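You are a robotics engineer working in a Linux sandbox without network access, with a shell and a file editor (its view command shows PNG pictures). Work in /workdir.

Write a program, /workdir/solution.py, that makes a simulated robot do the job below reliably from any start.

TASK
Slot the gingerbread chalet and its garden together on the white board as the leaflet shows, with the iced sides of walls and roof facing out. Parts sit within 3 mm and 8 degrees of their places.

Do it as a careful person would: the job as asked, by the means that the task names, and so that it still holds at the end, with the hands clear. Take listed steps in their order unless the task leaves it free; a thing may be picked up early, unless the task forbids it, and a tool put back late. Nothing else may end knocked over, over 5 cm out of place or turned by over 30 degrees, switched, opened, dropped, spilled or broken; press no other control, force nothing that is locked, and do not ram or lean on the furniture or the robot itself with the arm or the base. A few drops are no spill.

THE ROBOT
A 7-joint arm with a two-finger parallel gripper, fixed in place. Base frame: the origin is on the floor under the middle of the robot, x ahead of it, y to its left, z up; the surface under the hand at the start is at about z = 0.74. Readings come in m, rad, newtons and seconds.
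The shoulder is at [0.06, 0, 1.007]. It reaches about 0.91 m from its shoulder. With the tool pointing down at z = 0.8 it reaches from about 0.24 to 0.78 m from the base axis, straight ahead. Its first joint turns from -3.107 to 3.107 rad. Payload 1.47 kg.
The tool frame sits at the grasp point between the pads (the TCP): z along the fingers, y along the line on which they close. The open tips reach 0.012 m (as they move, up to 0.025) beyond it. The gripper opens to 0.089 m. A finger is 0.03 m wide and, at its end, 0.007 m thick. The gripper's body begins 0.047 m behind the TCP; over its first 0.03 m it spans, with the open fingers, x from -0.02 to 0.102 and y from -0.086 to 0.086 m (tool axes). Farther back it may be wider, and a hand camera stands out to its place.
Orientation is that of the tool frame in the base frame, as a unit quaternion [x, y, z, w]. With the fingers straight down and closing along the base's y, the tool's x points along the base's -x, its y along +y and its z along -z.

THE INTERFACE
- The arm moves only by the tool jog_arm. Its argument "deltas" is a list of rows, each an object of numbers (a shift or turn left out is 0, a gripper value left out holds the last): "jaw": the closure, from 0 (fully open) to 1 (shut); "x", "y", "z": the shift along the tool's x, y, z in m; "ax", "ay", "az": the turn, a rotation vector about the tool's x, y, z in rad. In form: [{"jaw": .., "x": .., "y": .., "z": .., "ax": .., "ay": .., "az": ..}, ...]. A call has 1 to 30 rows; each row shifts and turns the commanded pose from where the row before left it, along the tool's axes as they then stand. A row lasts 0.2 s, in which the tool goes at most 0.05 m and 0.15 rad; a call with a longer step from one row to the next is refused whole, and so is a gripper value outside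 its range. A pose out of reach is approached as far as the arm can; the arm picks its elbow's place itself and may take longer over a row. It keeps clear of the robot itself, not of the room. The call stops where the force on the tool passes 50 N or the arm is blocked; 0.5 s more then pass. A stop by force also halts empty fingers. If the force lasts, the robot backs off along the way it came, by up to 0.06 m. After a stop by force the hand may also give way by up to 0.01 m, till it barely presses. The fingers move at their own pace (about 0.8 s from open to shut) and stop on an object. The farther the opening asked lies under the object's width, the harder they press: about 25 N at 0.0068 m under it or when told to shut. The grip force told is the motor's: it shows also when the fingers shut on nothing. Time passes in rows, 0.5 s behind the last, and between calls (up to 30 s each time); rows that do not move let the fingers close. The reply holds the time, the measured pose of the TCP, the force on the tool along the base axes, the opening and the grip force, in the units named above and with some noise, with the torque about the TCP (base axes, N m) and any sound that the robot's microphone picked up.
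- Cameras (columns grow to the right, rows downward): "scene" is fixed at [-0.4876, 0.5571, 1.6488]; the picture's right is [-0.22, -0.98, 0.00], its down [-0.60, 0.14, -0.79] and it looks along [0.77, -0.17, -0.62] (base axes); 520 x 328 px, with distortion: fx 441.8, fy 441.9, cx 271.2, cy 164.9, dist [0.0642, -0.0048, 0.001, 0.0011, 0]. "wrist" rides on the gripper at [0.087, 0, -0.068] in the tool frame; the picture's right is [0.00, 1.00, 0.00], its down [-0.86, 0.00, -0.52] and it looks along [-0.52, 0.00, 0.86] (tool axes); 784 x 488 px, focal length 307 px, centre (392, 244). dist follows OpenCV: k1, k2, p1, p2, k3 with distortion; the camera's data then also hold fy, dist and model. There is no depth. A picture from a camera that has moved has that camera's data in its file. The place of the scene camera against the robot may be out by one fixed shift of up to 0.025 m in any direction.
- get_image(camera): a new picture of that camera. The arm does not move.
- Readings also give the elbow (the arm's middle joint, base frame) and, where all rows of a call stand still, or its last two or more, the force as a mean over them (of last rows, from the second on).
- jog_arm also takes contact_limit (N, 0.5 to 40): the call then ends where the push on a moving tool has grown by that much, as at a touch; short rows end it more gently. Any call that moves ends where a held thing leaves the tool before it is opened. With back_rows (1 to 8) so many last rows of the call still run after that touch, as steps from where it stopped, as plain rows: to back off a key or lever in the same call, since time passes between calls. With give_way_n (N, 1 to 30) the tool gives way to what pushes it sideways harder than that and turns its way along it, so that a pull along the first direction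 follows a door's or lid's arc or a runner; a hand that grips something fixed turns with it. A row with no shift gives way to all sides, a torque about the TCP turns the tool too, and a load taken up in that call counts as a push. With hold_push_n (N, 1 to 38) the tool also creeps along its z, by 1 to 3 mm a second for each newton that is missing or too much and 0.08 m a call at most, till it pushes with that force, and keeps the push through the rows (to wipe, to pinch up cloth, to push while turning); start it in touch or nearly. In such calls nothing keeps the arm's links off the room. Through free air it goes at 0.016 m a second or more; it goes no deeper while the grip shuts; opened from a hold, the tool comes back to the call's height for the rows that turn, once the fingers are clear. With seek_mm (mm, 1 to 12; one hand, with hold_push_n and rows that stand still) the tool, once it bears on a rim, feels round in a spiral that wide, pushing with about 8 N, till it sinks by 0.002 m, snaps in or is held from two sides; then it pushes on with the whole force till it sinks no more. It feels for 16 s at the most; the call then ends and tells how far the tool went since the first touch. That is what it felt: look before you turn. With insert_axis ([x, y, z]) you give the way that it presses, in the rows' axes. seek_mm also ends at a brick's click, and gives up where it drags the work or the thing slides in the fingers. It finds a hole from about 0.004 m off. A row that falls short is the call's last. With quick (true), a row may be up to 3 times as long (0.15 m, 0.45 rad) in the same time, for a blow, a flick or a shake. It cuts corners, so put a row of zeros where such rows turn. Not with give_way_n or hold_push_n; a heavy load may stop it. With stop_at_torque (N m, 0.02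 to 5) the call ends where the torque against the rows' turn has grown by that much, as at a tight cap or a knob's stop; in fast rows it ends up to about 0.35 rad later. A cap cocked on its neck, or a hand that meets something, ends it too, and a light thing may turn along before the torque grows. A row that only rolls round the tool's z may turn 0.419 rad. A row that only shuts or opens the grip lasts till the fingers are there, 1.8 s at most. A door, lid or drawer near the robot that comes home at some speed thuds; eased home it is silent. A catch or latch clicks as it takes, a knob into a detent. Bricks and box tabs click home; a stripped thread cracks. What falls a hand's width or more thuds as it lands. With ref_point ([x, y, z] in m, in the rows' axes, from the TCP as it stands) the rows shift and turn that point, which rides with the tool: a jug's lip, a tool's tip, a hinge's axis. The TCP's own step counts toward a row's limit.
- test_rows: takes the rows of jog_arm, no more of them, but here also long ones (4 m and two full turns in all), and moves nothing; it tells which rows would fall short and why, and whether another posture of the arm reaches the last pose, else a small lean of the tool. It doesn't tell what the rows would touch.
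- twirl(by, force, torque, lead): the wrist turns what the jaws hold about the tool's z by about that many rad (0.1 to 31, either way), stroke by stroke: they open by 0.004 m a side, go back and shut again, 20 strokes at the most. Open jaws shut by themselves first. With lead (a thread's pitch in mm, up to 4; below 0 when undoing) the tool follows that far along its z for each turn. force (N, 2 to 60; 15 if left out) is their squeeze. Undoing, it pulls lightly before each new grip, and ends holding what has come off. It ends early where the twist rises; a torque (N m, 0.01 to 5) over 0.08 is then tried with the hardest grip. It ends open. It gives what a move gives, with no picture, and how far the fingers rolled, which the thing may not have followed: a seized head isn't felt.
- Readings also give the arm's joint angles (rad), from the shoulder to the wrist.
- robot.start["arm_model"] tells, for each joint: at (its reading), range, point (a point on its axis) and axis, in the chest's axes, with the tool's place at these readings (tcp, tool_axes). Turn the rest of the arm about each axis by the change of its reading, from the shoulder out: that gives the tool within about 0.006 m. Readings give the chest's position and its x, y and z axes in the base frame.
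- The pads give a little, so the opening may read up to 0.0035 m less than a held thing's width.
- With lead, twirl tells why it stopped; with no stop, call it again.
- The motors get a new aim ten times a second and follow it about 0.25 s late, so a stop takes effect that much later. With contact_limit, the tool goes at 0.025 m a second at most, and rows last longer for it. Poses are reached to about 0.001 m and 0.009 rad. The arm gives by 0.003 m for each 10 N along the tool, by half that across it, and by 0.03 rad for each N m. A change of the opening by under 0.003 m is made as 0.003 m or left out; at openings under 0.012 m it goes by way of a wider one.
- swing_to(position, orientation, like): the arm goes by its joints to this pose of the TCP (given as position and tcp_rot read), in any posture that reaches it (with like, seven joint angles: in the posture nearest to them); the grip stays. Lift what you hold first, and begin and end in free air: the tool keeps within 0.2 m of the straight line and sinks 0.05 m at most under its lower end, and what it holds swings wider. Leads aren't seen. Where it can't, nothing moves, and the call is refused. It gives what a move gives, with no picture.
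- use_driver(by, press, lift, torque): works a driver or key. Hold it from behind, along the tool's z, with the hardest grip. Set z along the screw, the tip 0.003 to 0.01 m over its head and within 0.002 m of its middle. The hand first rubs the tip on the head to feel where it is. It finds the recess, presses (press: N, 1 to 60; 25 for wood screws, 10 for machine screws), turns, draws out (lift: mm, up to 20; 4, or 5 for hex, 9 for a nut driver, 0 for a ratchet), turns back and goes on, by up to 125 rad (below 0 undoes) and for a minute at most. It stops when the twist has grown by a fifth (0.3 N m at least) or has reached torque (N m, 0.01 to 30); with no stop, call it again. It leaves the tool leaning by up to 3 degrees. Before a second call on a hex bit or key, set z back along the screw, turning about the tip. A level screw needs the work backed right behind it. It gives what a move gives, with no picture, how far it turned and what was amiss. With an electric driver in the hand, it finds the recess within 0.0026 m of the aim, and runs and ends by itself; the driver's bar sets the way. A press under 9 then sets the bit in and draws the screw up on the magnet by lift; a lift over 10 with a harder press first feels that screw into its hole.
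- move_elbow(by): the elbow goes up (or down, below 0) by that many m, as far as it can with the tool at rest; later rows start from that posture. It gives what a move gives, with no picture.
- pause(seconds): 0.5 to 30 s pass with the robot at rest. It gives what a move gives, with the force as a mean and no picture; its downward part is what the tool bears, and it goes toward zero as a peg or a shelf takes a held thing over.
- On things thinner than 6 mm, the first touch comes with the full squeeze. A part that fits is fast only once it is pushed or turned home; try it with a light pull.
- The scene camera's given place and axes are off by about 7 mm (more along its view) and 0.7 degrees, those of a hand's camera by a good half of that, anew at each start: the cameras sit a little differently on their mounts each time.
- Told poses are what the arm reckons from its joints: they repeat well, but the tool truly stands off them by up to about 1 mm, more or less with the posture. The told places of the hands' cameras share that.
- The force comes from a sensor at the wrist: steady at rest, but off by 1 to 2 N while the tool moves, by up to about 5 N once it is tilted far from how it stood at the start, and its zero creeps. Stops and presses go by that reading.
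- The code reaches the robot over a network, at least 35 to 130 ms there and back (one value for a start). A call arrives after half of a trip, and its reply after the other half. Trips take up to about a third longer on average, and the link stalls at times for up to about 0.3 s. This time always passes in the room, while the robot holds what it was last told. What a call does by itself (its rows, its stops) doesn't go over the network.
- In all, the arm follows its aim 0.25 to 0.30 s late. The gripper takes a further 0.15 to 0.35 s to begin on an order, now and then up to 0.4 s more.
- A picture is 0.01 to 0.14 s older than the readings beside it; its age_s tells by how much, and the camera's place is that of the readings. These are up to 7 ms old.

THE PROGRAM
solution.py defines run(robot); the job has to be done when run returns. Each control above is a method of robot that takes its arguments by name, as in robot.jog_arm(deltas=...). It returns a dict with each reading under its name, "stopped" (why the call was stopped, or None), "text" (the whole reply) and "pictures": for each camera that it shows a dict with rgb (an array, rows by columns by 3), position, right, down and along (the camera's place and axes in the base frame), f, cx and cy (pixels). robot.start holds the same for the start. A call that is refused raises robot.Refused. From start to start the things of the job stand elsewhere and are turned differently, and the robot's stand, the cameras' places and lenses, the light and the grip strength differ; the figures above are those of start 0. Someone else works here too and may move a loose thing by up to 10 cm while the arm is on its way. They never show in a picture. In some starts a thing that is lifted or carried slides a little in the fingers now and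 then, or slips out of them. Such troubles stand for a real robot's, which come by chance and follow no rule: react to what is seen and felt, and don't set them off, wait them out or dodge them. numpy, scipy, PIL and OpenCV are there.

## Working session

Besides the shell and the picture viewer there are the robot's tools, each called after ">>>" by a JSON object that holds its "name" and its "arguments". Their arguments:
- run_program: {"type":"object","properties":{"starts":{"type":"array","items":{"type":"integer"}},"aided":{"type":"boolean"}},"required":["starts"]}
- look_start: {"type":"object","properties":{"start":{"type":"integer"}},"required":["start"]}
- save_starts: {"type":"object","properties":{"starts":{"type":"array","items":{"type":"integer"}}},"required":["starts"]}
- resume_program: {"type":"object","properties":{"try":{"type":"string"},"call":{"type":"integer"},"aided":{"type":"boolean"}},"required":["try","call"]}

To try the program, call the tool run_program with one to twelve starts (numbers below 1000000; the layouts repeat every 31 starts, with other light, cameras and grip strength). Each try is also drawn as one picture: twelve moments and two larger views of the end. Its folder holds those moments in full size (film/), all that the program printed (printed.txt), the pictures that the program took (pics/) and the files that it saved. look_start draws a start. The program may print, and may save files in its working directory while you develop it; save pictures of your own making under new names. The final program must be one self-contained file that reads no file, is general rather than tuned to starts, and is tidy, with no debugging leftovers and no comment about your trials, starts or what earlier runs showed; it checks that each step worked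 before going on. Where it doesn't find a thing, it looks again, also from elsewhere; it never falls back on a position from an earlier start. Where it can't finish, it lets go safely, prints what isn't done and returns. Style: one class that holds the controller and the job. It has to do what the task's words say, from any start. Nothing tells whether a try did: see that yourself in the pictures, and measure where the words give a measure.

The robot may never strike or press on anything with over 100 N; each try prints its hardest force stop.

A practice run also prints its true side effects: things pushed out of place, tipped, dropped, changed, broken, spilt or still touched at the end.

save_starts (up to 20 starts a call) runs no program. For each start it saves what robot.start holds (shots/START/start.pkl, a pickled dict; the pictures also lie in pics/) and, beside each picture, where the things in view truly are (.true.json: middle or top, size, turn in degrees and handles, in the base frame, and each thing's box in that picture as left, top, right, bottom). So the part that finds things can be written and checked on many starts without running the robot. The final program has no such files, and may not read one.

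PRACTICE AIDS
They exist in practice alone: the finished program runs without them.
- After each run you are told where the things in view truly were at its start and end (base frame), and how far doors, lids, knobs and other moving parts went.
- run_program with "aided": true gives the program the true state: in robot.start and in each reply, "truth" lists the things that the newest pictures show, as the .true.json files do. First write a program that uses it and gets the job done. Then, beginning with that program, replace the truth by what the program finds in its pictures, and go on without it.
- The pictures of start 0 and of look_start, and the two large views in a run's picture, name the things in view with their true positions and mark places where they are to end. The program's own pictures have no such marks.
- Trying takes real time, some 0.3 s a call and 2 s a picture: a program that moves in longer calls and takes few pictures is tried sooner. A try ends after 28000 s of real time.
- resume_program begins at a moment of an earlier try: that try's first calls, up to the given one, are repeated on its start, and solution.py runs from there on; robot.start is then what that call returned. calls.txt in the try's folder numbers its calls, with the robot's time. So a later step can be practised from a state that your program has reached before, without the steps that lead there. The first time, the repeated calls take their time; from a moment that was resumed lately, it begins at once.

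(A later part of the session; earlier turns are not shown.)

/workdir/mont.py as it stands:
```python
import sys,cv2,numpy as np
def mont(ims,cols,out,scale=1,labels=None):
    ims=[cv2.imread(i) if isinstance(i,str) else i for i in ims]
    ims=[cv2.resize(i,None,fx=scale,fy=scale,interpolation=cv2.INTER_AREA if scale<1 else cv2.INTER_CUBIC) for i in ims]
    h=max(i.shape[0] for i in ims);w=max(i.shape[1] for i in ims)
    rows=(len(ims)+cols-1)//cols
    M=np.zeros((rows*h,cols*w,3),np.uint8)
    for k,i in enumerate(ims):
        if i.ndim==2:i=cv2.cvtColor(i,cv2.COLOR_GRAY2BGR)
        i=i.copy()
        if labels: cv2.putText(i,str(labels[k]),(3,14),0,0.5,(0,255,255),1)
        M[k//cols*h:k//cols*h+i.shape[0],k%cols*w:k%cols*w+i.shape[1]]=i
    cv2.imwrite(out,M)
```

```bash
cd /workdir && cat src/40_job.py
```

```text
    # ------------------------------------------------------------------ handling

    def clasp(self, part, width):
        """Closes on a part just hard enough to carry it, since all the parts are soft.

        The fingers land a little differently each time, so they try again rather than ask for more."""
        way, iced = HANDLING[part.kind], part.kind in ICED
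        weak = 0
        for _ in range(24):
            self.set_jaw(width - way.pinch)
            self.log('clasp', self.opening * 1000, self.squeeze, self.force)  #DEV
            if self.squeeze > 7:
                width += 0.2 * MM
            elif self.squeeze > (2.6 if iced and weak < 7 else 1.9):
                return
            elif self.squeeze < 0.7 and width > way.width + MM:
                width -= MM
            else:
                weak += 1
                width -= 0.3 * MM * (weak > (9 if iced else 1))
            self.set_jaw(width + 2 * ROOM)
            if width < 0.75 * way.width:
                break
        raise Astray(part)

    def check_hold(self):
        if self.squeeze < 0.8 or self.reply["stopped"]:
            self.rest()
            self.log('hold?', self.opening * 1000, self.squeeze)  #DEV
            if self.squeeze < 0.8:
                raise Trouble(f"the {self.held.kind} slipped out of the fingers")

    def pick(self, take):
        """Takes a part after measuring it from above and again from close by."""
        part, axis = take.part, take.axis
        goal = part.pose @ inv(take.grip)
        over = (cloud([part]) @ axis).max() - (hand_corners(goal, take.width) @ axis).min() + 0.02
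        over, out = (max(over, SLANT), SLANT) if axis[2] < 0.95 else (over, 0.018)
        self.mind_posture()
        self.set_jaw(take.width + 2 * ROOM)
        self.travel(shifted(goal, axis * over))
        views = []
        for close in (False, True):
            views.append(self.look())
            if not self.track(part, views if part.kind in SMALL else views[-1:]) and (close or axis[2] > 0.95):
                raise Astray(part)
            self.log('  pick', self.versus(part))  #DEV
            goal = part.pose @ inv(take.grip)
            self.descend(shifted(goal, axis * 3 * MM) if close else within_reach(shifted(goal, axis * over)))
        if self.creep(goal, -axis, 1.5, False) > 0.5 * MM:
            self.move(shifted(self.aim, axis * 1.5 * MM))
        self.clasp(part, take.width)
        self.grip = squared(inv(self.tool) @ part.pose, part.kind)
        self.origin = thing_of(part.kind, part.pose, part.base, part.seat)
        if part.kind in LONG and not self.fallen(part):
            self.vacant.append(part.pose)
        self.held, part.base, part.seat = part, None, None
        if not self.move(within_reach(shifted(self.aim, axis * out)), step=0.004, limit=5):
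            self.check_hold()
            raise Trouble(f"the {part.kind} does not come free")
        self.check_hold()

    def insert(self, plan):
        """Feels the held part into its seat, a little to one side or another if it stays on the rim."""
        part, way = self.held, HANDLING[self.held.kind]

        def above(height):
            return lifted(frame, height) @ plan.turn @ inv(self.grip)

        def measure(first=False):
            self.check_hold()
            view = self.look()
            self.measure_grip(view, first)
            found = self.measure_seat(view, part.kind, plan.base, plan.seat)
            self.log('  held', self.versus(part), 'board', self.versus(plan.base), 'to go', untwist(inv(found @ plan.turn) @ part.pose) * 1000)  #DEV
            return found

        frame, rim = plan.base.pose @ plan.seat, way.entry
        self.travel(above(rim + 0.025))
        frame = measure(first=True)
        self.descend(above(rim + 0.018))
        for nudge in NUDGES:
            frame = measure()
            axis, across = frame[:3, 2], self.tool[:3, 1]
            frame = shifted(frame, nudge @ [np.cross(axis, across), across])
            self.descend(above(rim + 0.004))
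            self.creep(above(plan.short - 2.5 * MM), -axis, 1.0 if part.kind in SMALL else 1.6)
            frame = measure()
            height = apply(inv(frame), part.pose[:3, 3])[2]
            self.log('  DOWN', part.kind, nudge * 1000, height * 1000, 'short', plan.short * 1000)  #DEV
            if height < max(way.guided, plan.short + 0.7 * MM):
                return axis
            rim = min(way.entry, height + 0.003)
            self.move(shifted(self.aim, axis * (rim + 0.008 - height)), step=0.004)
        raise Trouble(f"the {part.kind} does not go in")

    def release(self, axis):
        """Opens the fingers a little and draws them back; a plank first slides down between them."""
        width = max(HANDLING[self.held.kind].width, self.opening)
        for room in (1.5 * MM, 7 * MM)[self.held.kind != "plank":]:
            self.set_jaw(width + room)
        self.held = None
        self.move(within_reach(shifted(self.aim, axis * 0.05)), step=0.01, settle=1)

    def press(self, part, frame, height):
        """Pushes a part down its seat with the closed fingertips; returns how high it felt in the end."""
        self.set_jaw(0.0)
        axis, top = frame[:3, 2], lifted(frame, part.shape.points[:, 2].max() + tip_length(0.0))
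        goals = [top @ pose(R=downward(turn) @ rot(0, pitch, 0)) for turn in (0, PI) for pitch in (0, -0.2, 0.2)]
        goal = min(goals, key=lambda M: strain(M) + norm(rotvec(inv(self.tool) @ M)))
        start = shifted(goal, axis * (height + 0.004))
        self.travel(shifted(start, axis * 0.02))
        self.descend(shifted(start, axis * 0.02))
        self.descend(start)
        felt = self.creep(shifted(goal, -axis * 4.5 * MM), -axis, 2.5, False) - 4.5 * MM
        self.log('  PRESSED', felt * 1000)  #DEV
        self.move(within_reach(shifted(self.aim, axis * 0.04)), step=0.01, settle=1)
        return felt

    def secure(self, part):
        """Checks that a part which was let go is down in its seat, and presses it down if in doubt."""
        view = self.look()
        frame = self.measure_seat(view, part.kind, part.base, part.seat)
        if self.sits(part, frame, [view], 0.72, 1.8 * MM):
            return
        way = HANDLING[part.kind]
        height = max(way.guided, way.short) + 3 * MM
        for _ in range(3):
            height = self.press(part, frame, height)
            if -4 * MM < height < 1.5 * MM:
                return
            if height < 0:
                break
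        part.base, part.seat, part.pose = None, None, lifted(frame, max(height, 0.0))
        if height < 0 or part.kind in RESTS:
            raise Astray(part)
        raise Trouble(f"the {part.kind} sticks above its seat")

    def place(self, plan):
        part = self.held
        self.release(self.insert(plan))
        part.base, part.seat = plan.base, plan.seat @ plan.turn
        part.pose = part.base.pose @ part.seat
        self.secure(part)

    def set_down(self, M):
        """Lowers the held part onto the table at this pose."""
        part, goal = self.held, M @ inv(self.grip)
        self.travel(goal)
        self.descend(shifted(goal, UP * 0.02))
        self.creep(shifted(goal, -UP * 3 * MM), -UP, 0.5, False)
        self.release(UP)
        part.pose = M

    def put_back(self):
        """Returns the held part to its slot, or lays it on a free spot if it was loose."""
        part, origin = self.held, self.origin
        if origin.base is not None:
            return self.place(Record(base=origin.base, seat=origin.seat, turn=np.eye(4), short=0.0))
        lying = resting(part.kind, np.eye(3) if part.kind in LONG else origin.pose[:3, :3]).pose
        places = [origin.pose] + [spot @ lying for spot in self.spots(part)] * int(part.kind in RESTS)
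        self.set_down(min(places, key=lambda M: self.room_to_lay(part, M, [M @ inv(self.grip)], self.opening)))

    def drag(self, part):
        """Slides a plank or the beam, with the closed fingertips on its top, to where it is easier to take."""
        shift = self.plan_drag(part)
        self.log('DRAG', shift)  #DEV
        if shift is None:
            return False
        self.mind_posture()
        self.set_jaw(0.0)
        for _ in range(2):
            touch = self.fingering(part, shift)
            if touch is None:
                raise Trouble(f"the {part.kind} is out of reach")
            self.travel(touch)
            if not self.track(part, [self.look()]):
                raise Astray(part)
        self.descend(shifted(touch, UP * 9 * MM))
        count = int(np.ceil(norm(shift) / 0.02))
        for _ in range(count):
            self.creep(shifted(self.aim, UP * -14 * MM), -UP, 2.5, False)
            self.move(shifted(self.aim, shift / count), step=0.005)
            part.pose = shifted(part.pose, shift / count)
            if not self.move(shifted(self.aim, UP * 2 * MM)):
                break
        self.move(within_reach(shifted(self.aim, UP * 0.05)), step=0.02)
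        self.relocate(part)
        return True

    def stop_over(self, part):
        """Lifts a loose part out to a free spot, where it can be taken properly."""
        plan = self.plan_stopover(part)
        self.log('STOPOVER', plan and (plan[0].cost, plan[0].crowding, plan[0].width, plan[0].axis, plan[1][:3, 3]))  #DEV
        if plan:
            self.pick(plan[0])
            self.set_down(plan[1])
            self.relocate(part)
        return plan is not None

    def turn_over(self, plank):
        """Lays a plank that is face down on a free spot, face up."""
        plan = self.plan_turnover(plank) if plank.face_down else None
        self.log('TURNOVER', plan and (plan[0].cost, plan[0].crowding, plan[1][:3, 3]))  #DEV
        if plan:
            take, spot = plan
            path = turning_path(spot)
            self.pick(take)
            self.travel(path[0])
            self.descend(shifted(path[0], UP * 0.01))
            self.move(*path, step=0.005, turn=0.04, limit=8)
            self.release(UP)
            plank.pose = spot
            self.relocate(plank)
        return plan is not None

    def park(self, part):
        """Stands a small part in the emptied rack of the walls."""
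        for rack in (t for t in self.things if t.kind == "wall_rack" and part.base is None):
            slots = [s for s in PARKING if all(norm(t.seat[:3, 3] - s[:3, 3]) > 0.03 for t in self.group(rack)[:-1])]
            plan = self.plan(part, rack, slots)
            if plan:
                self.carry(plan)
                return True
        return False

    # ------------------------------------------------------------------ the job

    def open_seats(self, kind):
        """The seats that parts of this kind are to fill next."""
        taken = [t.seat[:3, 3] for t in self.things if t.kind == kind and t.base is self.board]
        rows = ([place for place in seats if all(norm(place[:3, 3] - other) > MM for other in taken)]
                for _, step_kind, seats in STEPS if step_kind == kind)
        return next(filter(None, rows), [])

    def fallen(self, part):
        """Whether a plank or the beam lies otherwise than face up on the table."""
        return part.kind in LONG and (part.face_down or part.pose[2, 3] > self.table + 3 * MM)

    def carry(self, plan):
        """Takes a part to its seat; it stays in the hand if the base has to be found again."""
        self.log('PLAN', plan.take.part.kind, plan.cost, plan.short * 1000, untwist(plan.take.grip), plan.base.kind)  #DEV
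        self.pick(plan.take)
        try:
            self.place(plan)
        except Astray as astray:
            if self.held is None or astray.thing is not plan.base:
                raise
            self.relocate(plan.base)
            self.place(plan)

    def advance(self, kind):
        """Puts a part of this kind on its seat, or makes way for that; a fallen part comes first."""
        parts = [t for t in self.things if t.kind == kind and t.base is not self.board]
        if not parts:
            self.sweep()
            raise Trouble(f"no {kind} was in sight")
        parts = [part for part in parts if self.fallen(part)] or parts
        plans = [self.plan(part, self.board, self.open_seats(kind)) for part in parts
                 if not self.small_ones_by(part, 3 * MM) or self.fallen(part)]
        if any(plans):
            return self.carry(min(filter(None, plans), key=lambda plan: plan.cost))
        remedies = [(remedy, small) for part in parts if not self.fallen(part)
                    for small in self.small_ones_by(part, 0.04) for remedy in (self.park, self.stop_over)]
        for part in parts:
            ways = ((self.park, self.stop_over) if kind in SMALL else () if kind not in LONG else
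                    (self.turn_over, self.stop_over, self.drag) if self.fallen(part) else (self.drag, self.stop_over))
            remedies += [(remedy, part) for remedy in ways]
        if not any(remedy(part) for remedy, part in remedies):
            raise Astray(parts[0])

    def recover(self, trouble):
        """Empties the hand after a step that went wrong and looks for what is no longer where it was."""
        print(trouble)
        self.log('TROUBLE', trouble)  #DEV
        self.rest()
        part = self.held
        if part is not None and self.squeeze > 0.8:
            self.put_back()
        elif part is not None:
            self.held = None
            self.back_off()
            self.relocate(part)
        else:
            self.back_off()
        if isinstance(trouble, Astray):
            self.relocate(trouble.thing)

    def back_off(self):
        """Draws the empty fingers back along themselves, and shuts them far enough to leave the camera a free view."""
        if self.tool[2, 3] < self.table + 0.2:
            self.move(within_reach(self.aim @ pose(-0.04 * UP)), step=0.01)
        self.move(within_reach(shifted(self.aim, UP * max(0.0, self.safe_height(self.aim) - self.aim[2, 3]))))
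        self.set_jaw(0.012)

    def persist(self, action, finished):
        """Repeats an action until the work is finished, recovering from what goes wrong; False if it never is."""
        troubles, trouble = 0, None
        for _ in range(20):
            try:
                if trouble is not None:
                    self.recover(trouble)
                trouble = None
                self.checkpoint()  #DEV
                if finished():
                    return True
                action()
            except (Trouble, self.robot.Refused) as raised:
                troubles, trouble = troubles + 1, raised
                if troubles > 6:
                    print(trouble)
                    break
        return False

    def assemble(self):
        """Takes the steps in their order; returns the names of those that are left."""
        for index, (_, kind, seats) in enumerate(STEPS):
            if not self.persist(lambda: self.advance(kind),
                                lambda: not any(place is other for place in seats for other in self.open_seats(kind))):
                return [name for name, _, _ in STEPS[index:]]
        return []

    def inspect(self):
        """Looks at the finished chalet from all sides; returns the parts that do not show in their seats."""
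        views = self.close_views(apply(self.board.pose, [0, -0.01, 0.04]))
        self.track(self.board, views)
        return [part for part in self.group(self.board)[:-1] if part.kind not in ICED
                and not self.sits(part, self.board.pose @ part.seat, views, 0.55, 3.5 * MM)]

    def mend(self, part):
        """Looks again, from above, at a part that did not show in its seat, and sees to it."""
        self.set_jaw(0.012)
        self.look_at(middle(part), 0.17, PI, 0.0)
        self.secure(part)

    def finish(self):
        """Checks the finished work and mends it; returns the names of what is still amiss."""
        doubtful = []
        if not self.persist(lambda: doubtful.append(self.inspect()), lambda: bool(doubtful)):
            return ["final check"]
        parts = doubtful[0]
        self.persist(lambda: self.mend(parts.pop()), lambda: not parts)
        return self.assemble()

    def let_go(self):
        """Lays down what is still held and lifts the hand clear."""
        with contextlib.suppress(Trouble, self.robot.Refused):
            if self.held is not None:
                self.put_back()
        with contextlib.suppress(Trouble, self.robot.Refused):
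            if self.held is not None:
                self.creep(shifted(self.aim, UP * (self.table - self.aim[2, 3])), -UP, 1.0, False)
                self.release(UP)
            self.back_off()

    def build(self):
        self.take_posture()
        self.set_jaw(0.012)
        if self.persist(self.survey, lambda: self.surveyed):
            left = self.assemble() or self.finish()
        else:
            left = [name for name, _, _ in STEPS]
        self.let_go()
        print("not done: " + ", ".join(left) if left else "done")

    def checkpoint(self):  #DEV
        __import__('pickle').dump({k: v for k, v in vars(self).items() if k not in ('robot', 'reply')}, open(f'state{self.reply["t"]:07.1f}.pkl', 'wb'))  #DEV


def run(robot):
    ChaletBuilder(robot).build()
```

```bash
cd /workdir && cat src/20_look.py src/08_fallen.py
```

```text
    # ------------------------------------------------------------------ seeing

    @staticmethod
    def told_camera(picture):
        u, _, v = np.linalg.svd(np.c_[picture["right"], picture["down"], picture["along"]])
        return pose(picture["position"], u @ v)

    def look(self):
        reply = self.robot.get_image(camera="wrist")
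        self.truth = reply.get('truth')  #DEV
        picture = reply["pictures"]["wrist"]
        self.note_tool(self.told_camera(picture) @ inv(self.mount))
        view = make_view(picture, self.tool @ self.mount @ self.mount_error, self.tool, self.opening)
        if self.white is None:
            self.white = white_of(view)
        self.shots = getattr(self, 'shots', 0) + 1  #DEV
        __import__('pickle').dump(dict(rgb=view.rgb, f=view.f, cx=view.centre[0], cy=view.centre[1], camera=view.camera, tool=self.tool, opening=self.opening, white=self.white, truth=self.truth, things=[(t.kind, t.pose, t is self.held, t.base and t.base.kind) for t in self.things]), open(f'view{self.shots:03d}.pkl', 'wb'))  #DEV
        self.log('view', self.shots)  #DEV
        return read_colours(view, self.white)

    def look_at(self, point, distance, turn, tilt):
        """A view of the point from that far; tilt 0 keeps the tool upright, more tilt looks further outward."""
        while True:
            R = downward(azimuth(point) + turn) @ rot(0, tilt, 0)
            goal = within_reach(pose(point - distance * R @ self.mount[:3, 2] - R @ self.mount[:3, 3], R))
            if tilt < 0.15 or cramp(goal) < 0.3:
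                break
            tilt -= 0.1
        self.mind_posture()
        self.travel(goal, roughly=True)
        return self.look()

    def close_views(self, point):
        """Views of a place from all four sides, as far as the arm gets there."""
        return [self.look_at(point, 0.27, turn, tilt)
                for turn, tilt in ((PI / 2, 0.05), (PI, 0.0), (PI, 1.0), (1.5 * PI, 0.05))]

    def group(self, thing):
        """The thing with all that is slotted together with it; the rack or board comes last."""
        root = thing.base or thing
        return [t for t in self.things if t.base is root] + [root]

    def shift(self, things, change):
        for thing in things:
            thing.pose = change @ thing.pose

    def board_sightings(self):
        """Rough places of the board, from the fixed camera and then from a sweep of the wrist camera."""
        for az in (None, -1.0, -0.3, 0.4, 1.1, 1.8):
            if az is None:
                picture = self.robot.get_image(camera="scene")["pictures"]["scene"]
                view = make_view(picture, self.told_camera(picture))
            else:
                view = self.look_at(polar(az, 0.45, self.table), 0.45, PI, 0.45)
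            for score, frame in detect([resting("board")], [read_colours(view, white_of(view))],
                                       polar(0, 0, self.table), 0.75, [], 4, 0.01)[:2]:
                if score > LEAST_MERIT["board"]:
                    yield np.r_[frame[:2, 3], self.table]

    def find_board(self):
        """Looks at the board from above and tells its front from its back by the slots."""
        layout = [resting("board")]
        for place in self.board_sightings():
            for distance, turn in ((0.30, PI), (0.36, PI / 2)):
                self.white = None
                view = self.look_at(place, distance, turn, 0.2)
                for score, frame in detect(layout, [view], place, 0.15, [], 3, 0.01)[:1]:
                    ways = [frame @ layout[0].pose @ pose(R=rot(0, 0, yaw)) for yaw in (0, PI)]
                    self.log('board', score, [round(slot_darkness(M, view), 2) for M in ways])  #DEV
                    if score > LEAST_MERIT["board"]:
                        self.board = thing_of("board", max(ways, key=lambda M: slot_darkness(M, view)))
                        self.things = [self.board]
                        return view
        raise Trouble("the board is not in sight")

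    def calibrate(self, views):
        """Finds how the camera really sits on the hand from the views that show the board."""
        sightings = []
        for view in views:
            fit = fit_edges([self.board], self.board.pose, [view], [0.012] * 3 + [0.02] * 3,
                            [0.02, 0.014, 0.007, 0.003, MM])
            fit = fit_edges(moved([self.board], fit.change), fit.frame, [view], [0.02] * 3 + [0.05] * 3, [MM, MM])
            fit.seen = inv(view.camera) @ fit.frame
            if fit.count > 120 and fit.support > 0.6:
                sightings.append((view.camera, fit))
        if len(sightings) < 4:
            raise Trouble("too few views show the board")
        error, board, misfit = hand_eye(sightings, self.board.pose)
        self.log('calibrated', untwist(error) * 1000, misfit)  #DEV
        if np.median(misfit) > 2.5:
            raise Trouble("the views of the board disagree")
        self.mount_error = self.mount_error @ error
        for view in views:
            view.camera = view.camera @ error
        self.board.pose = board
        self.table = board[2, 3] - 16.5 * MM

    def survey(self):
        """Calibrates the camera and finds all the parts."""
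        views = [self.find_board()]
        centre = self.board.pose[:3, 3]
        az = azimuth(centre)
        for point, distance, turn, tilt in ((centre, 0.24, 1.5 * PI, 0.0),
                                            (polar(az - 0.4, 0.52, self.table), 0.38, 1.5 * PI, 0.45),
                                            (polar(az - 0.75, 0.50, self.table), 0.38, PI, 0.55),
                                            (centre, 0.24, PI / 2, 0.45),
                                            (polar(az + 0.35, 0.52, self.table), 0.38, PI / 2, 0.45),
                                            (polar(az + 0.65, 0.48, self.table), 0.38, PI, 0.55),
                                            (polar(az - 0.1, 0.60, self.table), 0.38, PI, 0.7)):
            views.append(self.look_at(point, distance, turn, tilt))
        self.calibrate(views)
        self.missing = [new_group(kind) for kind in KIT]
        self.search(views, centre, 0.65, first=True)
        self.sweep()
        self.read_icing(views)
        self.surveyed = True
        for t in self.things: self.log(t.kind, middle(t), self.versus(t))  #DEV

    def candidates(self, group, views, centre, radius):
        """Where the views suggest that a missing group is: (merit, its things), the best first."""
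        kind, found = group[-1].kind, []
        rise = 3 * MM if kind in SMALL else 0.0
        keep = 4 if len(group) > 1 else 14 if radius > 0.2 else 6
        for layout in layouts(group):
            for score, frame in detect(layout, views, np.r_[centre[:2], self.table + rise], radius, self.things,
                                       keep, 1.5 * MM + 1.5 * rise):
                things = moved(layout, frame)
                if not any(t.kind == kind and norm(middle(t) - middle(things[-1])) < 0.028 for t in self.things):
                    found.append((score / LEAST_MERIT[kind], things))
        return sorted(found, key=lambda entry: -entry[0])

    def adopt(self, group, things):
        """Counts a missing group as found where these things were seen."""
        self.shift(group, things[-1].pose @ inv(group[-1].pose))
        self.things += group
        self.missing = without(self.missing, [group])

    def confirm(self, group, place, radius):
        """Looks closely about a place, and again at what shows there off the middle; True if the group is found."""
        root = group[-1]
        for last in (False, True):
            place = np.r_[place[:2], self.table]
            views = self.close_views(place + UP * 0.02)
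            if root.kind in RESTS:
                score, things = detect_loose(root.kind, views, place, radius, self.things)
            else:
                score, things = (self.candidates(group, views, place, radius) + [(0.0, None)])[0]
            self.log('  confirm', root.kind, score, things and middle(things[-1]), things and things[-1].pose[2, :3], things and self.versus(things[-1]))  #DEV
            centred = last or score < 0.4 or norm(level(middle(things[-1]) - place)) < 0.04
            if score > 1 and (centred or root.kind not in SMALL):
                root.face_down = root.kind == "plank" and not icing_on(things[-1], 1, views, self.things)[1]
                self.log('  face down', root.face_down, getattr(icing_on, 'last', 0))  #DEV
                self.adopt(group, things)
                return True
            if centred:
                return False
            place, radius = middle(things[-1]), 0.04

    def search(self, views, centre, radius, first=False):
        """Searches the views for the missing things; all but clear first sightings of big things get a closer look."""
        for group in list(self.missing):
            kind, tried = group[-1].kind, []
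            for score, things in self.candidates(group, views, centre, radius):
                place = middle(things[-1])
                if score < 0.35 or len(tried) >= (3 if first else 1):
                    break
                if any(norm(place - other) < 0.04 for other in tried):
                    continue
                self.log('search', kind, score, place)  #DEV
                tried.append(place)
                if first and score > 1.25 and kind not in SMALL:
                    self.adopt(group, things)
                    break
                if self.confirm(group, place, 0.06):
                    break

    def sweep(self):
        """Looks over the whole table, piece by piece, and then all round the house, as long as something is missing."""
        az = azimuth(self.board.pose[:3, 3])
        for offset, (radius, tilt) in itertools.product((-0.4, 0.1, -0.9, 0.6, 1.1, -1.4), ((0.7, 0.9), (0.36, 0.3))):
            if self.missing:
                point = polar(az + offset, radius, self.table)
                self.search([self.look_at(point, 0.33, PI + side, tilt) for side in (-0.4, 0.4)], point, 0.3)
        for x, y in ((0, -0.07), (0.1, 0.025), (0, 0.12), (-0.1, 0.025)):
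            for group in list(self.missing):
                self.confirm(group, apply(self.board.pose, [x, y, 0]), 0.12)

    def read_icing(self, views):
        """Turns each wall and gable, as it is known, so that its iced face is on its -y side."""
        unread = [t for t in self.things if t.kind in ICED]
        for aside in (None, 0.09, -0.09):
            if aside is not None and unread:
                rack = unread[0].base.pose
                turn = (np.arctan2(rack[1, 1], rack[0, 1]) - azimuth(rack[:3, 3]) - PI / 2) % PI + PI / 2
                views = [self.look_at(apply(rack, [aside, 0, 0.02]), 0.3, turn, -0.15)]
            for part in list(unread):
                side = iced_side(part, views, without(self.things, [part]))
                self.log('icing', part.kind, side, [(icing_on(part, s, views, without(self.things, [part]))[0], round(float(getattr(icing_on, 'last', 0)), 1)) for s in (-1, 1)])  #DEV
                if side:
                    part.pose = part.pose @ pose(R=rot(0, 0, PI * (side > 0)))
                    unread = without(unread, [part])

    def track(self, thing, views):
        """Refines where a thing is, with its group; False if the views don't show it near there."""
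        group = self.group(thing)
        kind, others, frame = group[-1].kind, without(self.things, group), pose(middle(group[-1]))
        rise = 0.2 * MM if kind in SMALL else 0.7 * MM
        for reach, margin in ((5 * MM, 0.0), (14 * MM, 0.1)):
            fit = fit_edges(group, frame, views, [reach / 2, reach / 2, rise, 0.003, 0.003, 6 * reach],
                            [reach, reach / 2, 2 * MM, MM], others)
            if kind in LEAST_SUPPORT:
                there = fit.count > 60 and fit.support > LEAST_SUPPORT[kind] + margin
            else:
                shown = [discounting(view, others) for view in views]
                there = (fit.support > 0.6 + margin
                         and merit(moved(group, fit.change), shown, others, fit) > 0.4 * LEAST_MERIT[kind])
            self.log('track', kind, untwist(inv(frame) @ fit.frame) * 1000, fit.count, fit.support, there)  #DEV
            if there:
                self.shift(group, fit.change)
                return True
        return False

    def relocate(self, thing):
        """Counts a thing that is no longer where it was as missing and looks for it."""
        group = self.group(thing)
        self.things = without(self.things, group)
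        self.missing.append(group)
        if not self.confirm(group, middle(group[-1]), 0.15):
            self.sweep()

    def measure_grip(self, view, first):
        """Refines how the held part sits in the fingers, in which it may have slid or turned."""
        part, others = self.held, without(self.things, [self.held])
        frame = self.tool @ pose(UP * (tip_length(self.opening) - 0.008))

        def fit(x, z, turn, spread, widths):
            start = frame @ twist([x, 0, z, 0, turn, 0])
            model = thing_of(part.kind, start @ inv(frame) @ self.tool @ self.grip)
            found = fit_edges([model], start, [view], spread, widths, others)
            slide = np.abs(untwist(inv(frame) @ found.frame)) @ [20, 0, 10, 0, 0, 0]
            found.pose, found.score, found.slide = found.change @ model.pose, found.support + found.crosswise, slide
            return found

        roll, pitch = 0.04 if part.kind == "toadstool" else 0.006, 0.04 if part.kind in SMALL else 0.015
        best = fit(0, 0, 0, [0.6 * MM, 0.7 * MM, 0.4 * MM, roll, pitch, 0.008] if first
                   else [0.2 * MM, 0.3 * MM, MM, roll, pitch, 0.004], [2 * MM, MM, MM])
        self.log('grip', untwist(inv(frame) @ best.frame) * 1000, best.count, best.support, best.crosswise, best.swell * 1000)  #DEV
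        if best.score < 1.55:
            slid = max((fit(*start, [3 * MM, 0.7 * MM, 3 * MM, roll, 0.05, 0.008], [4 * MM, 2 * MM, MM, MM])
                        for start in itertools.product((0, -0.005, 0.005), (0, -0.005, 0.005, 0.01), (0, -0.1, 0.1))),
                       key=lambda f: f.score - f.slide)
            self.log('  slid?', untwist(inv(frame) @ slid.frame) * 1000, slid.support, slid.crosswise, slid.swell * 1000, slid.score - slid.slide > best.score + 0.15)  #DEV
            if slid.score - slid.slide > best.score + 0.15:
                best = slid
        part.pose, self.grip = best.pose, inv(self.tool) @ best.pose

    def measure_seat(self, view, kind, base, place):
        """Where a seat of the board or rack is, going by the parts that carry a part of this kind."""
        if not self.track(base, [view]):
            raise Astray(base)
        frame = base.pose @ place
        carriers = [t for t in self.things if t.base is base and t.kind == HANDLING[kind].carrier
                    and norm(t.pose[:3, 3] - frame[:3, 3]) < 0.11]
        if not carriers:
            return frame
        fit = fit_edges(carriers, frame, [view], [0.5 * MM] * 3 + [0.004] * 3, [1.5 * MM, MM],
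                        without(self.things, carriers))
        self.log('anchor', untwist(inv(frame) @ fit.frame) * 1000, fit.count, fit.support)  #DEV
        return fit.frame

    def sits(self, part, frame, views, support, allowance):
        """Whether the views show a part down in its seat at this frame."""
        way, others = HANDLING[part.kind], without(self.things, [part])
        starts = [lifted(frame, height) for height in np.arange(0, max(way.guided, way.short) + 5 * MM, 3 * MM)]
        fits = [fit_edges([thing_of(part.kind, M)], M, views, [MM, MM, 2 * MM, 0.03, 0.03, 0.015],
                          [3 * MM, 2 * MM, MM], others) for M in starts]
        fit = max(fits, key=lambda f: f.support - 10 * abs((inv(frame) @ f.frame)[2, 3]))
        self.log('  misfit', part.kind, untwist(inv(frame) @ fit.frame) * 1000, fit.count, [round(float(f.support), 2) for f in fits], self.versus(thing_of(part.kind, frame)))  #DEV
        off = untwist(inv(frame) @ fit.frame)
        return fit.support > support and off[2] < allowance and norm(off[3:5]) < allowance / 0.045


def relief(things, centre, cells):
    """The heights of the things' tops on a square grid about a point of the table."""
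    points = cloud(things)
    index = np.round((points[:, :2] - centre[:2]) / CELL).astype(int) + cells
    near = ((index >= 0) & (index <= 2 * cells)).all(1)
    heights = np.full((2 * cells + 1, 2 * cells + 1), centre[2], np.float32)
    np.maximum.at(heights, tuple(index[near].T), points[near, 2])
    return cv2.morphologyEx(heights, cv2.MORPH_CLOSE, np.ones((5, 5), np.uint8))


def settled(part, ground, centre, radius):
    """Frames in which a part that is given about its middle comes to rest on the things of the ground."""
    places = grid_around(centre, round(radius / 2 / CELL) * 2 * CELL, 2 * CELL).swapaxes(0, 1)
    span, border = 2 * len(places) - 1, int(part.shape.radius / CELL) + 2
    windows = np.lib.stride_tricks.sliding_window_view(relief(ground, centre, span // 2 + border), (span, span))
    points = cloud([part])
    points = spread_out(points[points[:, 2] < -1.5 * MM], 90)
    if part.kind in SMALL:
        yaws, leans = np.arange(4 if abs(part.pose[2, 2]) > 0.9 else 16) * PI / 8, [(0, 0)]
    else:
        yaws, leans = np.arange(48) * PI / 48, sorted(itertools.product(*LEANS), key=norm)
    frames = np.tile(np.eye(4), (len(yaws), *places.shape[:2], 1, 1))
    frames[..., :3, 3] = places + UP
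    for frame, yaw in zip(frames, yaws):
        for pitch, roll in leans:
            R = rot(0, 0, yaw) @ rot(0, pitch, 0) @ rot(roll, 0, 0)
            turned = (points @ R.T).astype(np.float32)
            i, j = np.round(turned[:, :2] / CELL).astype(int).T + border
            height = (windows[i, j, ::2, ::2] - turned[:, 2, None, None]).max(0)
            lower = height < frame[..., 2, 3] - 0.3 * MM
            frame[lower, :3, :3], frame[lower, 2, 3] = R, height[lower]
    return frames[:, norm(places - centre) < radius].reshape(-1, 4, 4)


def fit_loose(part, frame, views, others):
    """Fits a part from a frame near its own; it counts as level unless it fits clearly better askew."""
    def refine(start, tilt, widths):
        return fit_edges(moved([part], start), start, views, [3 * MM] * 3 + [tilt, tilt, 0.1], widths, others)

    askew = refine(refine(frame, 0.1, [5 * MM, 3 * MM, 1.5 * MM]).frame, 0.1, [3 * MM, 1.5 * MM])
    up = askew.frame[:3, 2]
    if up[2] < (0.9 if part.kind in SMALL else 0.999):
        return askew
    flat = refine(pose(askew.frame[:3, 3], rot(np.cross(up, UP)) @ askew.frame[:3, :3]), 0.004, [3 * MM, 1.5 * MM])
    return flat if flat.support > askew.support - 0.08 else askew


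def detect_loose(kind, views, centre, radius, others):
    """The likeliest pose of a loose part that may rest on, against or under other things, and how sure it is."""
    shown, best = [discounting(view, others) for view in views], (0.0, None)
    near = [t for t in others if norm(level(middle(t) - centre)) < radius + t.shape.radius + SHAPES[kind].radius]
    low = [t for t in near if cloud([t])[:, 2].max() < centre[2] + 0.035]
    for turn, ground in itertools.product(RESTS[kind], [near, low][len(low) == len(near):]):
        part = thing_of(kind, pose(-rot(turn) @ SHAPES[kind].middle, rot(turn)))
        frames = settled(part, ground, centre, radius)
        score = colour_scores(probes([part], 70, 5 * MM), frames, shown)
        for _ in range(12):
            frame = frames[score.argmax()]
            if score.max() < 0.05:
                break
            score[(norm(frames[:, :3, 3] - frame[:3, 3]) < 7 * MM) & (abs(frames[:, :3, 0] @ frame[:3, 0]) > 0.95)] = 0
            fit = fit_loose(part, frame, views, others)
            things = moved([part], fit.frame)
            enough = min(1.0, merit(things, shown, others, fit) / (0.5 * LEAST_MERIT[kind]))
            if enough * fit.support / 0.72 > best[0] and not any(same(things[0], t) for t in others):
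                best = (enough * fit.support / 0.72, things)
    return best
```

```bash
cd /workdir && cat src/05_vision.py; cat dev.py
```

```text
def make_view(picture, camera, hand=None, opening=FULL):
    """A picture with its camera's pose; what the fingers hide is marked as unseen."""
    rgb, f, centre = picture["rgb"], picture["f"], np.array([picture["cx"], picture["cy"]])
    if picture.get("dist") is not None:
        lens = np.array([[f, 0, centre[0]], [0, picture.get("fy", f), centre[1]], [0, 0, 1]])
        rgb = cv2.undistort(rgb, lens, np.array(picture["dist"], float))
    view = Record(rgb=rgb, camera=camera, f=f, centre=centre, looks=None,
                  smooth=cv2.GaussianBlur(rgb.astype(np.float32), (0, 0), 0.6))
    hidden = np.zeros(rgb.shape[:2], np.uint8)
    for box in hand_boxes(opening)[:8] if hand is not None else ():
        corners = project(view, apply(hand, list(itertools.product(*box.T))))[0]
        cv2.fillConvexPoly(hidden, cv2.convexHull(np.round(corners).astype(np.int32)), 1)
    hidden[[0, -1]] = hidden[:, [0, -1]] = 1
    view.seen = cv2.dilate(hidden, np.ones((5, 5), np.uint8)) == 0
    return view


def project(view, points):
    q = apply(inv(view.camera), points)
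    depth = np.maximum(q[..., 2], 1e-3)
    return view.f * q[..., :2] / depth[..., None] + view.centre, depth


def pixels(image, uv, *channel):
    """The nearest pixels; places off the picture give its rim."""
    column, row = (np.clip(uv[..., k] + 0.5, 0, image.shape[1 - k] - 1).astype(np.int32) for k in (0, 1))
    return image[(row, column, *channel)]


def unhidden(eye, points, things):
    """Which of the points have a free line to the eye."""
    free, rays = np.ones(len(points), bool), unit(points - eye)
    for thing in things:
        back = inv(thing.pose)
        near = free & (norm(np.cross(rays, apply(thing.pose, thing.shape.middle) - eye)) < thing.shape.radius + MM)
        for solid in thing.shape.solids if near.any() else ():
            free[near] &= ~blocked(solid, apply(back, eye), apply(back, points[near]))
    return free


def in_sight(view, points, things):
    """Which of the points the view shows, with these things in the way."""
    return pixels(view.seen, project(view, points)[0]) & unhidden(view.camera[:3, 3], points, things)


def visible_edges(view, things, others=()):
    """Samples of the edges that the view shows: point, direction, and the outward normal if on an outline."""
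    eye = view.camera[:3, 3]
    e = np.vstack([t.shape.edges @ t.pose[:3, :3].T + np.outer([1, 0, 0, 0], t.pose[:3, 3]) for t in things])
    sight = unit(eye - e[:, 0])
    front = (sight[:, None] * e[:, 2:]).sum(2) > 0
    outline, normal, corner = front[:, 0] != front[:, 1], np.cross(sight, e[:, 1]), e[:, 2] + e[:, 3]
    keep = (outline | (front.all(1) & ((e[:, 2] * e[:, 3]).sum(1) < 0.6))) & (norm(normal) > 0.25)
    keep[keep] = in_sight(view, (e[:, 0] + 0.1 * MM * corner)[keep], list(things) + list(others))
    outward = unit(normal) * (np.sign((normal * corner).sum(1)) * outline)[:, None]
    return e[keep, 0], e[keep, 1], outward[keep]


def edge_matches(view, points, directions, width):
    """The strongest colour steps across each edge, within a width in metres or a few pixels."""
    uv, depth = project(view, points)
    along = unit(project(view, points + 0.1 * MM * directions)[0] - uv)
    across = along[:, ::-1] * [-1, 1]
    reach = float(np.clip(width * view.f / np.median(depth), 2.0, 30.0))
    steps = np.arange(-np.ceil(reach) - 1, np.ceil(reach) + 1.1, 0.5)
    line = uv[:, None] + steps[:, None] * across[:, None]
    profile = sum(cv2.remap(view.smooth, (line + s * along[:, None]).astype(np.float32), None, cv2.INTER_CUBIC)
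                  for s in (-1.0, 0.0, 1.0)) / 3
    change = profile[:, 2:] - profile[:, :-2]
    grey = change.mean(2)
    slope = np.sqrt(grey ** 2 + 2 * ((change - grey[..., None]) ** 2).sum(2))
    a, b, c = slope[:, :-2], slope[:, 1:-1], slope[:, 2:]
    strength = b / (profile[:, 2:-2].mean(2) + 40) * (b > a) * (b >= c) * pixels(view.seen, line[:, 2:-2])
    offset = steps[2:-2] + 0.25 * (a - c) / np.minimum(a - 2 * b + c, -1e-6)
    best = np.argsort(-strength, 1)[:, :4]
    strength, offset = np.take_along_axis(strength, best, 1), np.take_along_axis(offset, best, 1)
    return Record(across=across, reach=reach, weight=np.clip((strength - 0.025) / 0.1, 0, 1),
                  found=(uv * across).sum(1)[:, None] + np.clip(offset, -99, 99))


def moved(things, change):
    return [thing_of(t.kind, change @ t.pose) for t in things]


def fit_edges(things, frame, views, spread, widths, others=()):
    """Moves the things together with a frame until their edges lie on those in the views.

    The spread says how far each of the frame's six coordinates is expected to be off.  Outlines may look
    a little swollen or shrunk, which must not be taken for nearness."""
    now, swell, stiffness = frame, 0.0, np.diag(np.r_[spread, 0.3 * MM] ** -2.0)
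    information, hits = stiffness, []
    for width in widths:
        sets = []
        for view in views:
            points, directions, outward = visible_edges(view, moved(things, now @ inv(frame)), others)
            if len(points) >= 8:
                sorts = np.c_[norm(outward) > 0, np.abs(directions @ now[:3, 1]) > 0.7]
                match = edge_matches(view, points + swell * outward, directions, width)
                sets.append((view, apply(inv(now), points), outward @ now[:3, :3], sorts, match))
        for narrowing in (0.6, 0.5, 0.4, 0.3, 0.25, 0.25):
            information, pull, hits = stiffness.copy(), -stiffness @ np.r_[untwist(inv(frame) @ now), swell], []
            for view, local, side, sorts, match in sets:
                uv, depth = project(view, apply(now, local + swell * side))
                miss = match.found - (uv * match.across).sum(1)[:, None]
                sigma = max(narrowing * match.reach, 0.55)
                weight = match.weight * np.exp(-0.5 * (miss / sigma) ** 2)
                hits.append(np.c_[weight.max(1) > 0.1, sorts])
                weight /= (weight.sum(1, keepdims=True) + 0.25) * sigma ** 2 * 4
                slope = np.c_[view.f * match.across, -((uv - view.centre) * match.across).sum(1)] / depth[:, None]
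                slope = slope @ view.camera[:3, :3].T @ now[:3, :3]
                slope = np.c_[slope, np.cross(local, slope), (slope * side).sum(1)]
                information += slope.T @ (slope * weight.sum(1)[:, None])
                pull += slope.T @ (weight * miss).sum(1)
            step = np.linalg.solve(information, pull)
            now, swell = now @ twist(step[:6]), swell + step[6]
    hit, outline, crosswise = np.vstack(hits + [np.zeros((0, 3), bool)]).T
    return Record(frame=now, change=now @ inv(frame), covariance=np.linalg.inv(information)[:6, :6],
                  swell=swell,  #DEV
                  count=int(outline.sum()), support=hit[outline].sum() / (outline.sum() + 3),
                  crosswise=hit[crosswise].sum() / (crosswise.sum() + 1))


def hand_eye(sightings, board):
    """The camera's error on its mount and the board's pose, from (told camera, fit of the board) pairs."""
    wobble = np.diag(np.square([0.5 * MM] * 3 + [0.002] * 3))
    weights = [np.linalg.cholesky(np.linalg.inv(fit.covariance + wobble)).T for _, fit in sightings]

    def misfit(x):
        rows = [w @ untwist(inv(told @ twist(x[:6]) @ fit.seen) @ board @ twist(x[6:]))
                for w, (told, fit) in zip(weights, sightings)]
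        return np.r_[np.concatenate(rows), x[:3] / 0.01, x[3:6] / 0.02, x[9:11] / 0.001]

    x = least_squares(misfit, np.zeros(12), loss="soft_l1", f_scale=2.0, x_scale=MM).x
    return twist(x[:6]), board @ twist(x[6:]), np.abs(misfit(x)[:-8]).reshape(-1, 6).max(1)


def chroma(rgb):
    tone = np.log(rgb + 5.0)
    return tone[..., :2] - tone[..., 1:]


def white_of(view):
    """The tint of the brightest things in a view that holds the board."""
    blue = view.smooth[..., 2]
    return np.median(chroma(view.smooth[blue >= np.percentile(blue, 92)]), 0)


def read_colours(view, white):
    """Notes how much each pixel looks like each of the materials."""
    def ramp(x, low, high):
        return np.clip((x - low) / (high - low), 0, 1)

    rgb = cv2.GaussianBlur(view.smooth, (0, 0), 0.7)
    a, b = np.moveaxis(chroma(rgb) - white, 2, 0)
    view.looks = np.dstack([ramp(a + b, 0.8, 1.1) * ramp(b, 0.22, 0.42),
                            ramp(a + b, 0.3, 0.14) * ramp(rgb.mean(2), 45, 80),
                            ramp(b - a, 0.45, 0.85),
                            ramp(a - b, 0.35, 0.65) * ramp(rgb[..., 0], 35, 65),
                            ramp(a + b, 0.42, 0.55) * ramp(a + b, 1.05, 0.85)]).astype(np.float32)
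    view.looks[~view.seen] = -1
    return view


def discounting(view, things):
    """The view with no say on a colour wherever one of the things accounts for that colour."""
    looks = view.looks.copy()
    for thing in things:
        uv, depth = project(view, apply(thing.pose, thing.shape.edges[:, 0]))
        if depth.min() > 0.02:
            covered = cv2.fillConvexPoly(np.zeros(looks.shape[:2], np.uint8), cv2.convexHull(uv.astype(np.int32)), 1)
            covered = cv2.dilate(covered, np.ones((4, 4), np.uint8)) > 0
            for colour in set(thing.shape.face_colours):
                looks[covered, colour] = -1
    return Record(**dict(vars(view), looks=looks))


def spread_out(rows, count):
    """So many of the rows, taken evenly from all of them."""
    return rows[(np.arange(min(count, len(rows))) * 0.6180339887 % 1 * len(rows)).astype(int)]


def probes(things, count, margin):
    """Points that should show a material's colour, and points just off the edges that should not."""
    inner, outer = [], []
    for t in things:
        R, f, e = t.pose[:3, :3].T, t.shape.faces, t.shape.edges[t.shape.outer]
        inner.append(np.c_[apply(t.pose, f[:, 0]), f[:, 1] @ R, f[:, 1] @ R, t.shape.face_colours])
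        halo = e[:, 0] + margin * unit(e[:, 2] + e[:, 3])
        outer.append(np.c_[apply(t.pose, halo), e[:, 2] @ R, e[:, 3] @ R, t.shape.edge_colours[t.shape.outer]])
    inner, outer = np.vstack(inner), np.vstack(outer)
    return spread_out(inner[inner[:, 5] > -0.5], count), spread_out(outer, count)


def colour_score(samples, frames, views, hiding=None):
    """How well the colours in the views agree with the probes, for each of many frames."""
    totals = np.zeros((2, 2, len(frames)))
    for view in views:
        relative = (inv(view.camera) @ frames).astype(np.float32)
        eyes = -np.einsum("kij,ki->kj", relative[:, :3, :3], relative[:, :3, 3])
        for total, rows, is_halo in zip(totals, samples, (False, True)):
            q = relative[:, :3, :3] @ rows[:, :3].T.astype(np.float32) + relative[:, :3, 3:]
            uv = np.moveaxis(view.f * q[:, :2] / np.maximum(q[:, 2:], 1e-3), 1, 2) + view.centre
            front = [eyes @ n.T > (rows[:, :3] * n).sum(1) for n in (rows[:, 3:6], rows[:, 6:9])]
            colours = rows[:, 9].astype(int)
            value = pixels(view.looks, uv, colours)
            used = (front[0] != front[1] if is_halo else front[0]) & (value >= 0)
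            if hiding is not None:
                used[0] &= in_sight(view, apply(frames[0], rows[:, :3] + 0.2 * MM * rows[:, 3:6]), hiding[is_halo])
            weight = used * np.array([1, 0.5, 1, 1, 0.2])[colours]
            total += (weight * value).sum(1), weight.sum(1)
    (shown, inner), (spilt, outer) = totals
    doubt = 0.08 * len(samples[0])
    return shown / (inner + doubt) - (spilt + 0.25 * doubt) / (outer + 0.5 * doubt)


def colour_scores(samples, frames, views):
    return np.concatenate([colour_score(samples, frames[k:k + 3000], views) for k in range(0, len(frames), 3000)])


def level_frames(places, yaws):
    frames = np.tile(np.eye(4), (len(places), len(yaws), 1, 1))
    frames[..., :3, :3] = Rotation.from_rotvec(np.outer(yaws, UP)).as_matrix()
    frames[..., :3, 3] = places[:, None]
    return frames.reshape(-1, 4, 4)


def grid_around(centre, radius, step):
    span = np.arange(-radius, radius + step / 2, step)
    return centre + np.stack(np.meshgrid(span, span, [0.0]), -1)[:, :, 0]


def seeds(thing, views, centre, radius, step):
    """Places over which the views show a patch of the thing's colours that is not much wider than the thing."""
    places = grid_around(centre, radius, step)
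    points = apply(thing.pose, thing.shape.points)
    lift = UP * (points[:, 2].max() - min(np.ptp(points[:, 2]) / 2, 8 * MM))
    wide = int((np.sort(np.ptp(points, axis=0))[1] * 1.4 + 12 * MM) / step) | 1
    colours = [RED] if RED in thing.shape.face_colours else list(set(thing.shape.face_colours))
    votes, count = 0.0, 0.5
    for view in views:
        value = pixels(view.looks, project(view, places + lift)[0])[..., colours]
        patch = cv2.morphologyEx(np.maximum(value, 0), cv2.MORPH_TOPHAT, np.ones((wide, wide), np.uint8))
        votes = votes + cv2.blur(np.atleast_3d(patch).max(2), (3, 3))
        count = count + (value >= 0).all(2)
    share = (votes / count * (norm((places - SHOULDER)[..., :2]) < 0.95) * (norm(places - centre) < radius)).ravel()
    return places.reshape(-1, 3)[np.argsort(-share)[:min(2000, int((share > 0.2).sum()))]]


def colour_search(things, views, centre, radius, step, turns, keep):
    """Likely level frames for things that are given in such a frame, the best first."""
    anchor = apply(things[0].pose, things[0].shape.middle)
    if len(things) > 1 and radius < 0.2:
        anchor, places = things[-1].pose[:3, 3], grid_around(centre, radius, step).reshape(-1, 3)
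        places = places[norm(places - centre) < radius]
    else:
        places = seeds(things[0], views, centre, radius, step)
    if not len(places):
        return []
    centring = pose(anchor * [-1, -1, 0])
    samples = probes(moved(things, centring), 70, 1.3 * step)
    turn_step = min(1.3 * step / norm(samples[1][:, :2]).max(), PI / 8)
    frames = level_frames(places, np.arange(0, 2 * PI / turns, turn_step))
    score = colour_scores(samples, frames, views)
    nudges = level_frames(grid_around(np.zeros(3), step, step / 2).reshape(-1, 3), np.linspace(-1, 1, 5) * turn_step)
    samples, found = probes(moved(things, centring), 200, step), []
    while len(found) < keep and score.max() > 0.12:
        best = frames[score.argmax()]
        near = best @ nudges
        found.append(near[colour_score(samples, near, views).argmax()] @ centring)
        angle = np.arctan2(frames[:, 1, 0], frames[:, 0, 0]) - np.arctan2(best[1, 0], best[0, 0])
        score[(norm(frames[:, :2, 3] - best[:2, 3]) < max(3 * step, 0.35 * things[0].shape.radius))
              & (np.abs(wrap(angle * turns)) < turns * 0.5)] = 0
    return found


def merit(things, views, others, fit):
    """Edges and colours taken together: about 0.5 or more for a thing that is really there."""
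    hiding = [list(things) + list(others), list(others)]
    margin = 3.5 * np.median([project(v, things[0].pose[:3, 3])[1] / v.f for v in views])
    return fit.support * colour_score(probes(things, 250, max(margin, 3 * MM)), np.eye(4)[None], views, hiding)[0]


def thing_of(kind, M, base=None, seat=None):
    """A thing at a pose; base is the rack or board that it is slotted into, at its seat."""
    return Record(kind=kind, shape=SHAPES[kind], pose=M, base=base, seat=seat, face_down=False)


def resting(kind, R=np.eye(3)):
    """The part turned like that, with its middle over the origin and its lowest point at height zero."""
    shift = -R @ SHAPES[kind].middle
    shift[2] = -(SHAPES[kind].points @ R[2]).min()
    return thing_of(kind, pose(shift, R))


def detect(layout, views, centre, radius, others, keep, loose_height=1.5 * MM):
    """Where the things of the layout, which keep together, may stand: (merit, frame), the best first."""
    step = np.clip(layout[0].shape.radius / 9, 4 * MM, 12 * MM)
    turns = 2 if layout[0].kind in ("plank", "beam", "board") and len(layout) == 1 else 1
    if layout[0].kind in ("chimney", "toadstool") and layout[0].pose[2, 2] > 0.99:
        turns = 4 if layout[0].kind == "chimney" else 16
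    views, found = [discounting(view, others) for view in views], []
    for frame in colour_search(layout, views, centre, radius, step, turns, keep):
        things = moved(layout, frame)
        fit = fit_edges(things, frame, views, [step, step, loose_height, 0.004, 0.004, 0.1],
                        [step, step / 2, 1.5 * MM], others)
        found.append((merit(moved(things, fit.change), views, others, fit), fit.frame))
    return sorted(found, key=lambda entry: -entry[0])
import pickle,sys,glob,time
exec(compile(''.join(open(_f).read() for _f in sorted(glob.glob('/workdir/src/*.py'))),'/workdir/solution.py','exec'))
from mont import mont
np.set_printoptions(precision=2,suppress=True,linewidth=170)
def overlay(view,things,s=2,gain=1.3,mask=True,crop=None,others=()):
    im=view.rgb[...,::-1].astype(float)*gain
    if mask: im[~view.seen]+=[40,0,0]
    im=cv2.resize(np.clip(im,0,255).astype(np.uint8),None,fx=s,fy=s,interpolation=cv2.INTER_CUBIC)
    if things:
        p,d,o=visible_edges(view,things,others);u=project(view,p)[0]
        for a,oo in zip(u,norm(o)>0): cv2.circle(im,tuple(np.round(((a+.5)*s-.5)*16).astype(int)),12,(255,255,0) if oo else (255,0,255),-1,cv2.LINE_AA,4)
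    if crop is not None:
        c=project(view,apply(things[0].pose,things[0].shape.middle))[0]*s
        im=cv2.getRectSubPix(im,crop,tuple(map(float,np.round(c))))
    return im
KIND={'gingerbread board':'board','gingerbread side wall':'wall','gingerbread gable':'gable','gingerbread roof plank':'plank','sugar ridge beam':'beam','red-dotted fir half':'red_fir','white-dotted fir half':'white_fir','gingerbread chimney':'chimney','marzipan toadstool':'toadstool'}
def T(kind,M): return Record(kind=kind,shape=SHAPES[kind],pose=M)
def true_things(truth):
    out=[]
    for t in truth:
        k=KIND.get(t['name'])
        if k is None: continue
        R=rot(0,0,np.radians(t['yaw']+(90 if k in('plank','beam') else 0)))
        th=T(k,pose(np.array(t['centre'])-R@SHAPES[k].middle,R));th.tilt=t['tilt'];th.centre=np.array(t['centre']);out.append(th)
    return out
def old(n,x=None):
    P=pickle.load(open('/workdir/runs/'+n+'.pkl','rb'))
    return P
def survey(n):
    d=pickle.load(open(glob.glob(f'/workdir/runs/*_start{n}/survey.pkl')[-1],'rb'))
    th=true_things(d['truth']);B=th[0]
    told=[ChaletBuilder.told_camera(P) for P in d['pics']]
    V=[make_view(P,c,P['tool'],P['opening']) for P,c in zip(d['pics'],told)]
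    S=[]
    for v in V:
        r=fit_edges([B],B.pose,[v],[.01]*3+[.02]*3,[.014,.007,.003,.001]);r=fit_edges(moved([B],r.change),r.frame,[v],[.02]*3+[.05]*3,[.001,.001]);r.seen=inv(v.camera)@r.frame
        if r.count>120 and r.support>.6:S.append((v.camera,r))
    X,M,res=hand_eye(S,B.pose)
    for v in V: v.camera=v.camera@X
    d['X']=X;d['res']=res;d['dB']=untwist(inv(B.pose)@M);B.pose=M
    return d,th,V
STARTS=[8,14,33,34,35,38,40,43,47,53]
def old(n):
    P=pickle.load(open('/workdir/runs/'+n+'.pkl','rb'));x=np.load('/workdir/x1.npy');B=T('board',np.load('/workdir/B1.npy'))
    v=make_view(P,ChaletBuilder.told_camera(P)@twist(x[:6]))
    r=fit_edges([B],v.camera,[v],[.0007]*3+[.002]*3,[.002,.001])
    if r.count>40: v.camera=inv(r.change)@v.camera
    return v
def back(v,uv,z):
    d=v.camera[:3,:3]@np.r_[(np.array(uv)-v.centre)/v.f,1];return v.camera[:3,3]+d*(z-v.camera[2,3])/d[2]
def lying(v,foot,top,z0,z1=None):
    a,b=back(v,foot,z0),back(v,top,z1 or z0);z=unit(b-a);x=unit(np.cross(UP,z));return pose(a,np.c_[x,np.cross(z,x),z])
def refit(t,V,spread=[.003]*3+[.05]*3,widths=[.003,.002,.001,.001],others=()):
    r=fit_edges([t],t.pose,V,spread,widths,others);t.pose=r.frame;return r
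def with_racks(th):
    w=[t for t in th if t.kind=='wall'][0];f=[t for t in th if t.kind=='red_fir'][0]
    return th+[T('wall_rack',w.pose@pose([0,.0675,0])),T('fir_rack',f.pose@pose([.145,0,0]))]
def load(run,k):
    d=pickle.load(open(glob.glob(f'/workdir/runs/{run}/view{k:03d}.pkl')[0],'rb'))
    v=read_colours(make_view(d,d['camera'],d['tool'],d['opening']),d['white'])
    th=[]
    for kind,M,held,base in d['things']:
        t=thing_of(kind,M);t.held=held;t.basekind=base;th.append(t)
    return d,v,th
def show(run,ks,s=2,crop=None,cols=2,model=True,gain=1.3):
    ims=[]
    for k in ks:
        d,v,th=load(run,k);im=overlay(v,th if model else [],s,gain,mask=False)
        if crop: im=im[int(crop[1]*s):int(crop[3]*s),int(crop[0]*s):int(crop[2]*s)]
        ims.append(im)
    mont(ims,cols,'/workdir/v/a.png',1,labels=list(ks))
```

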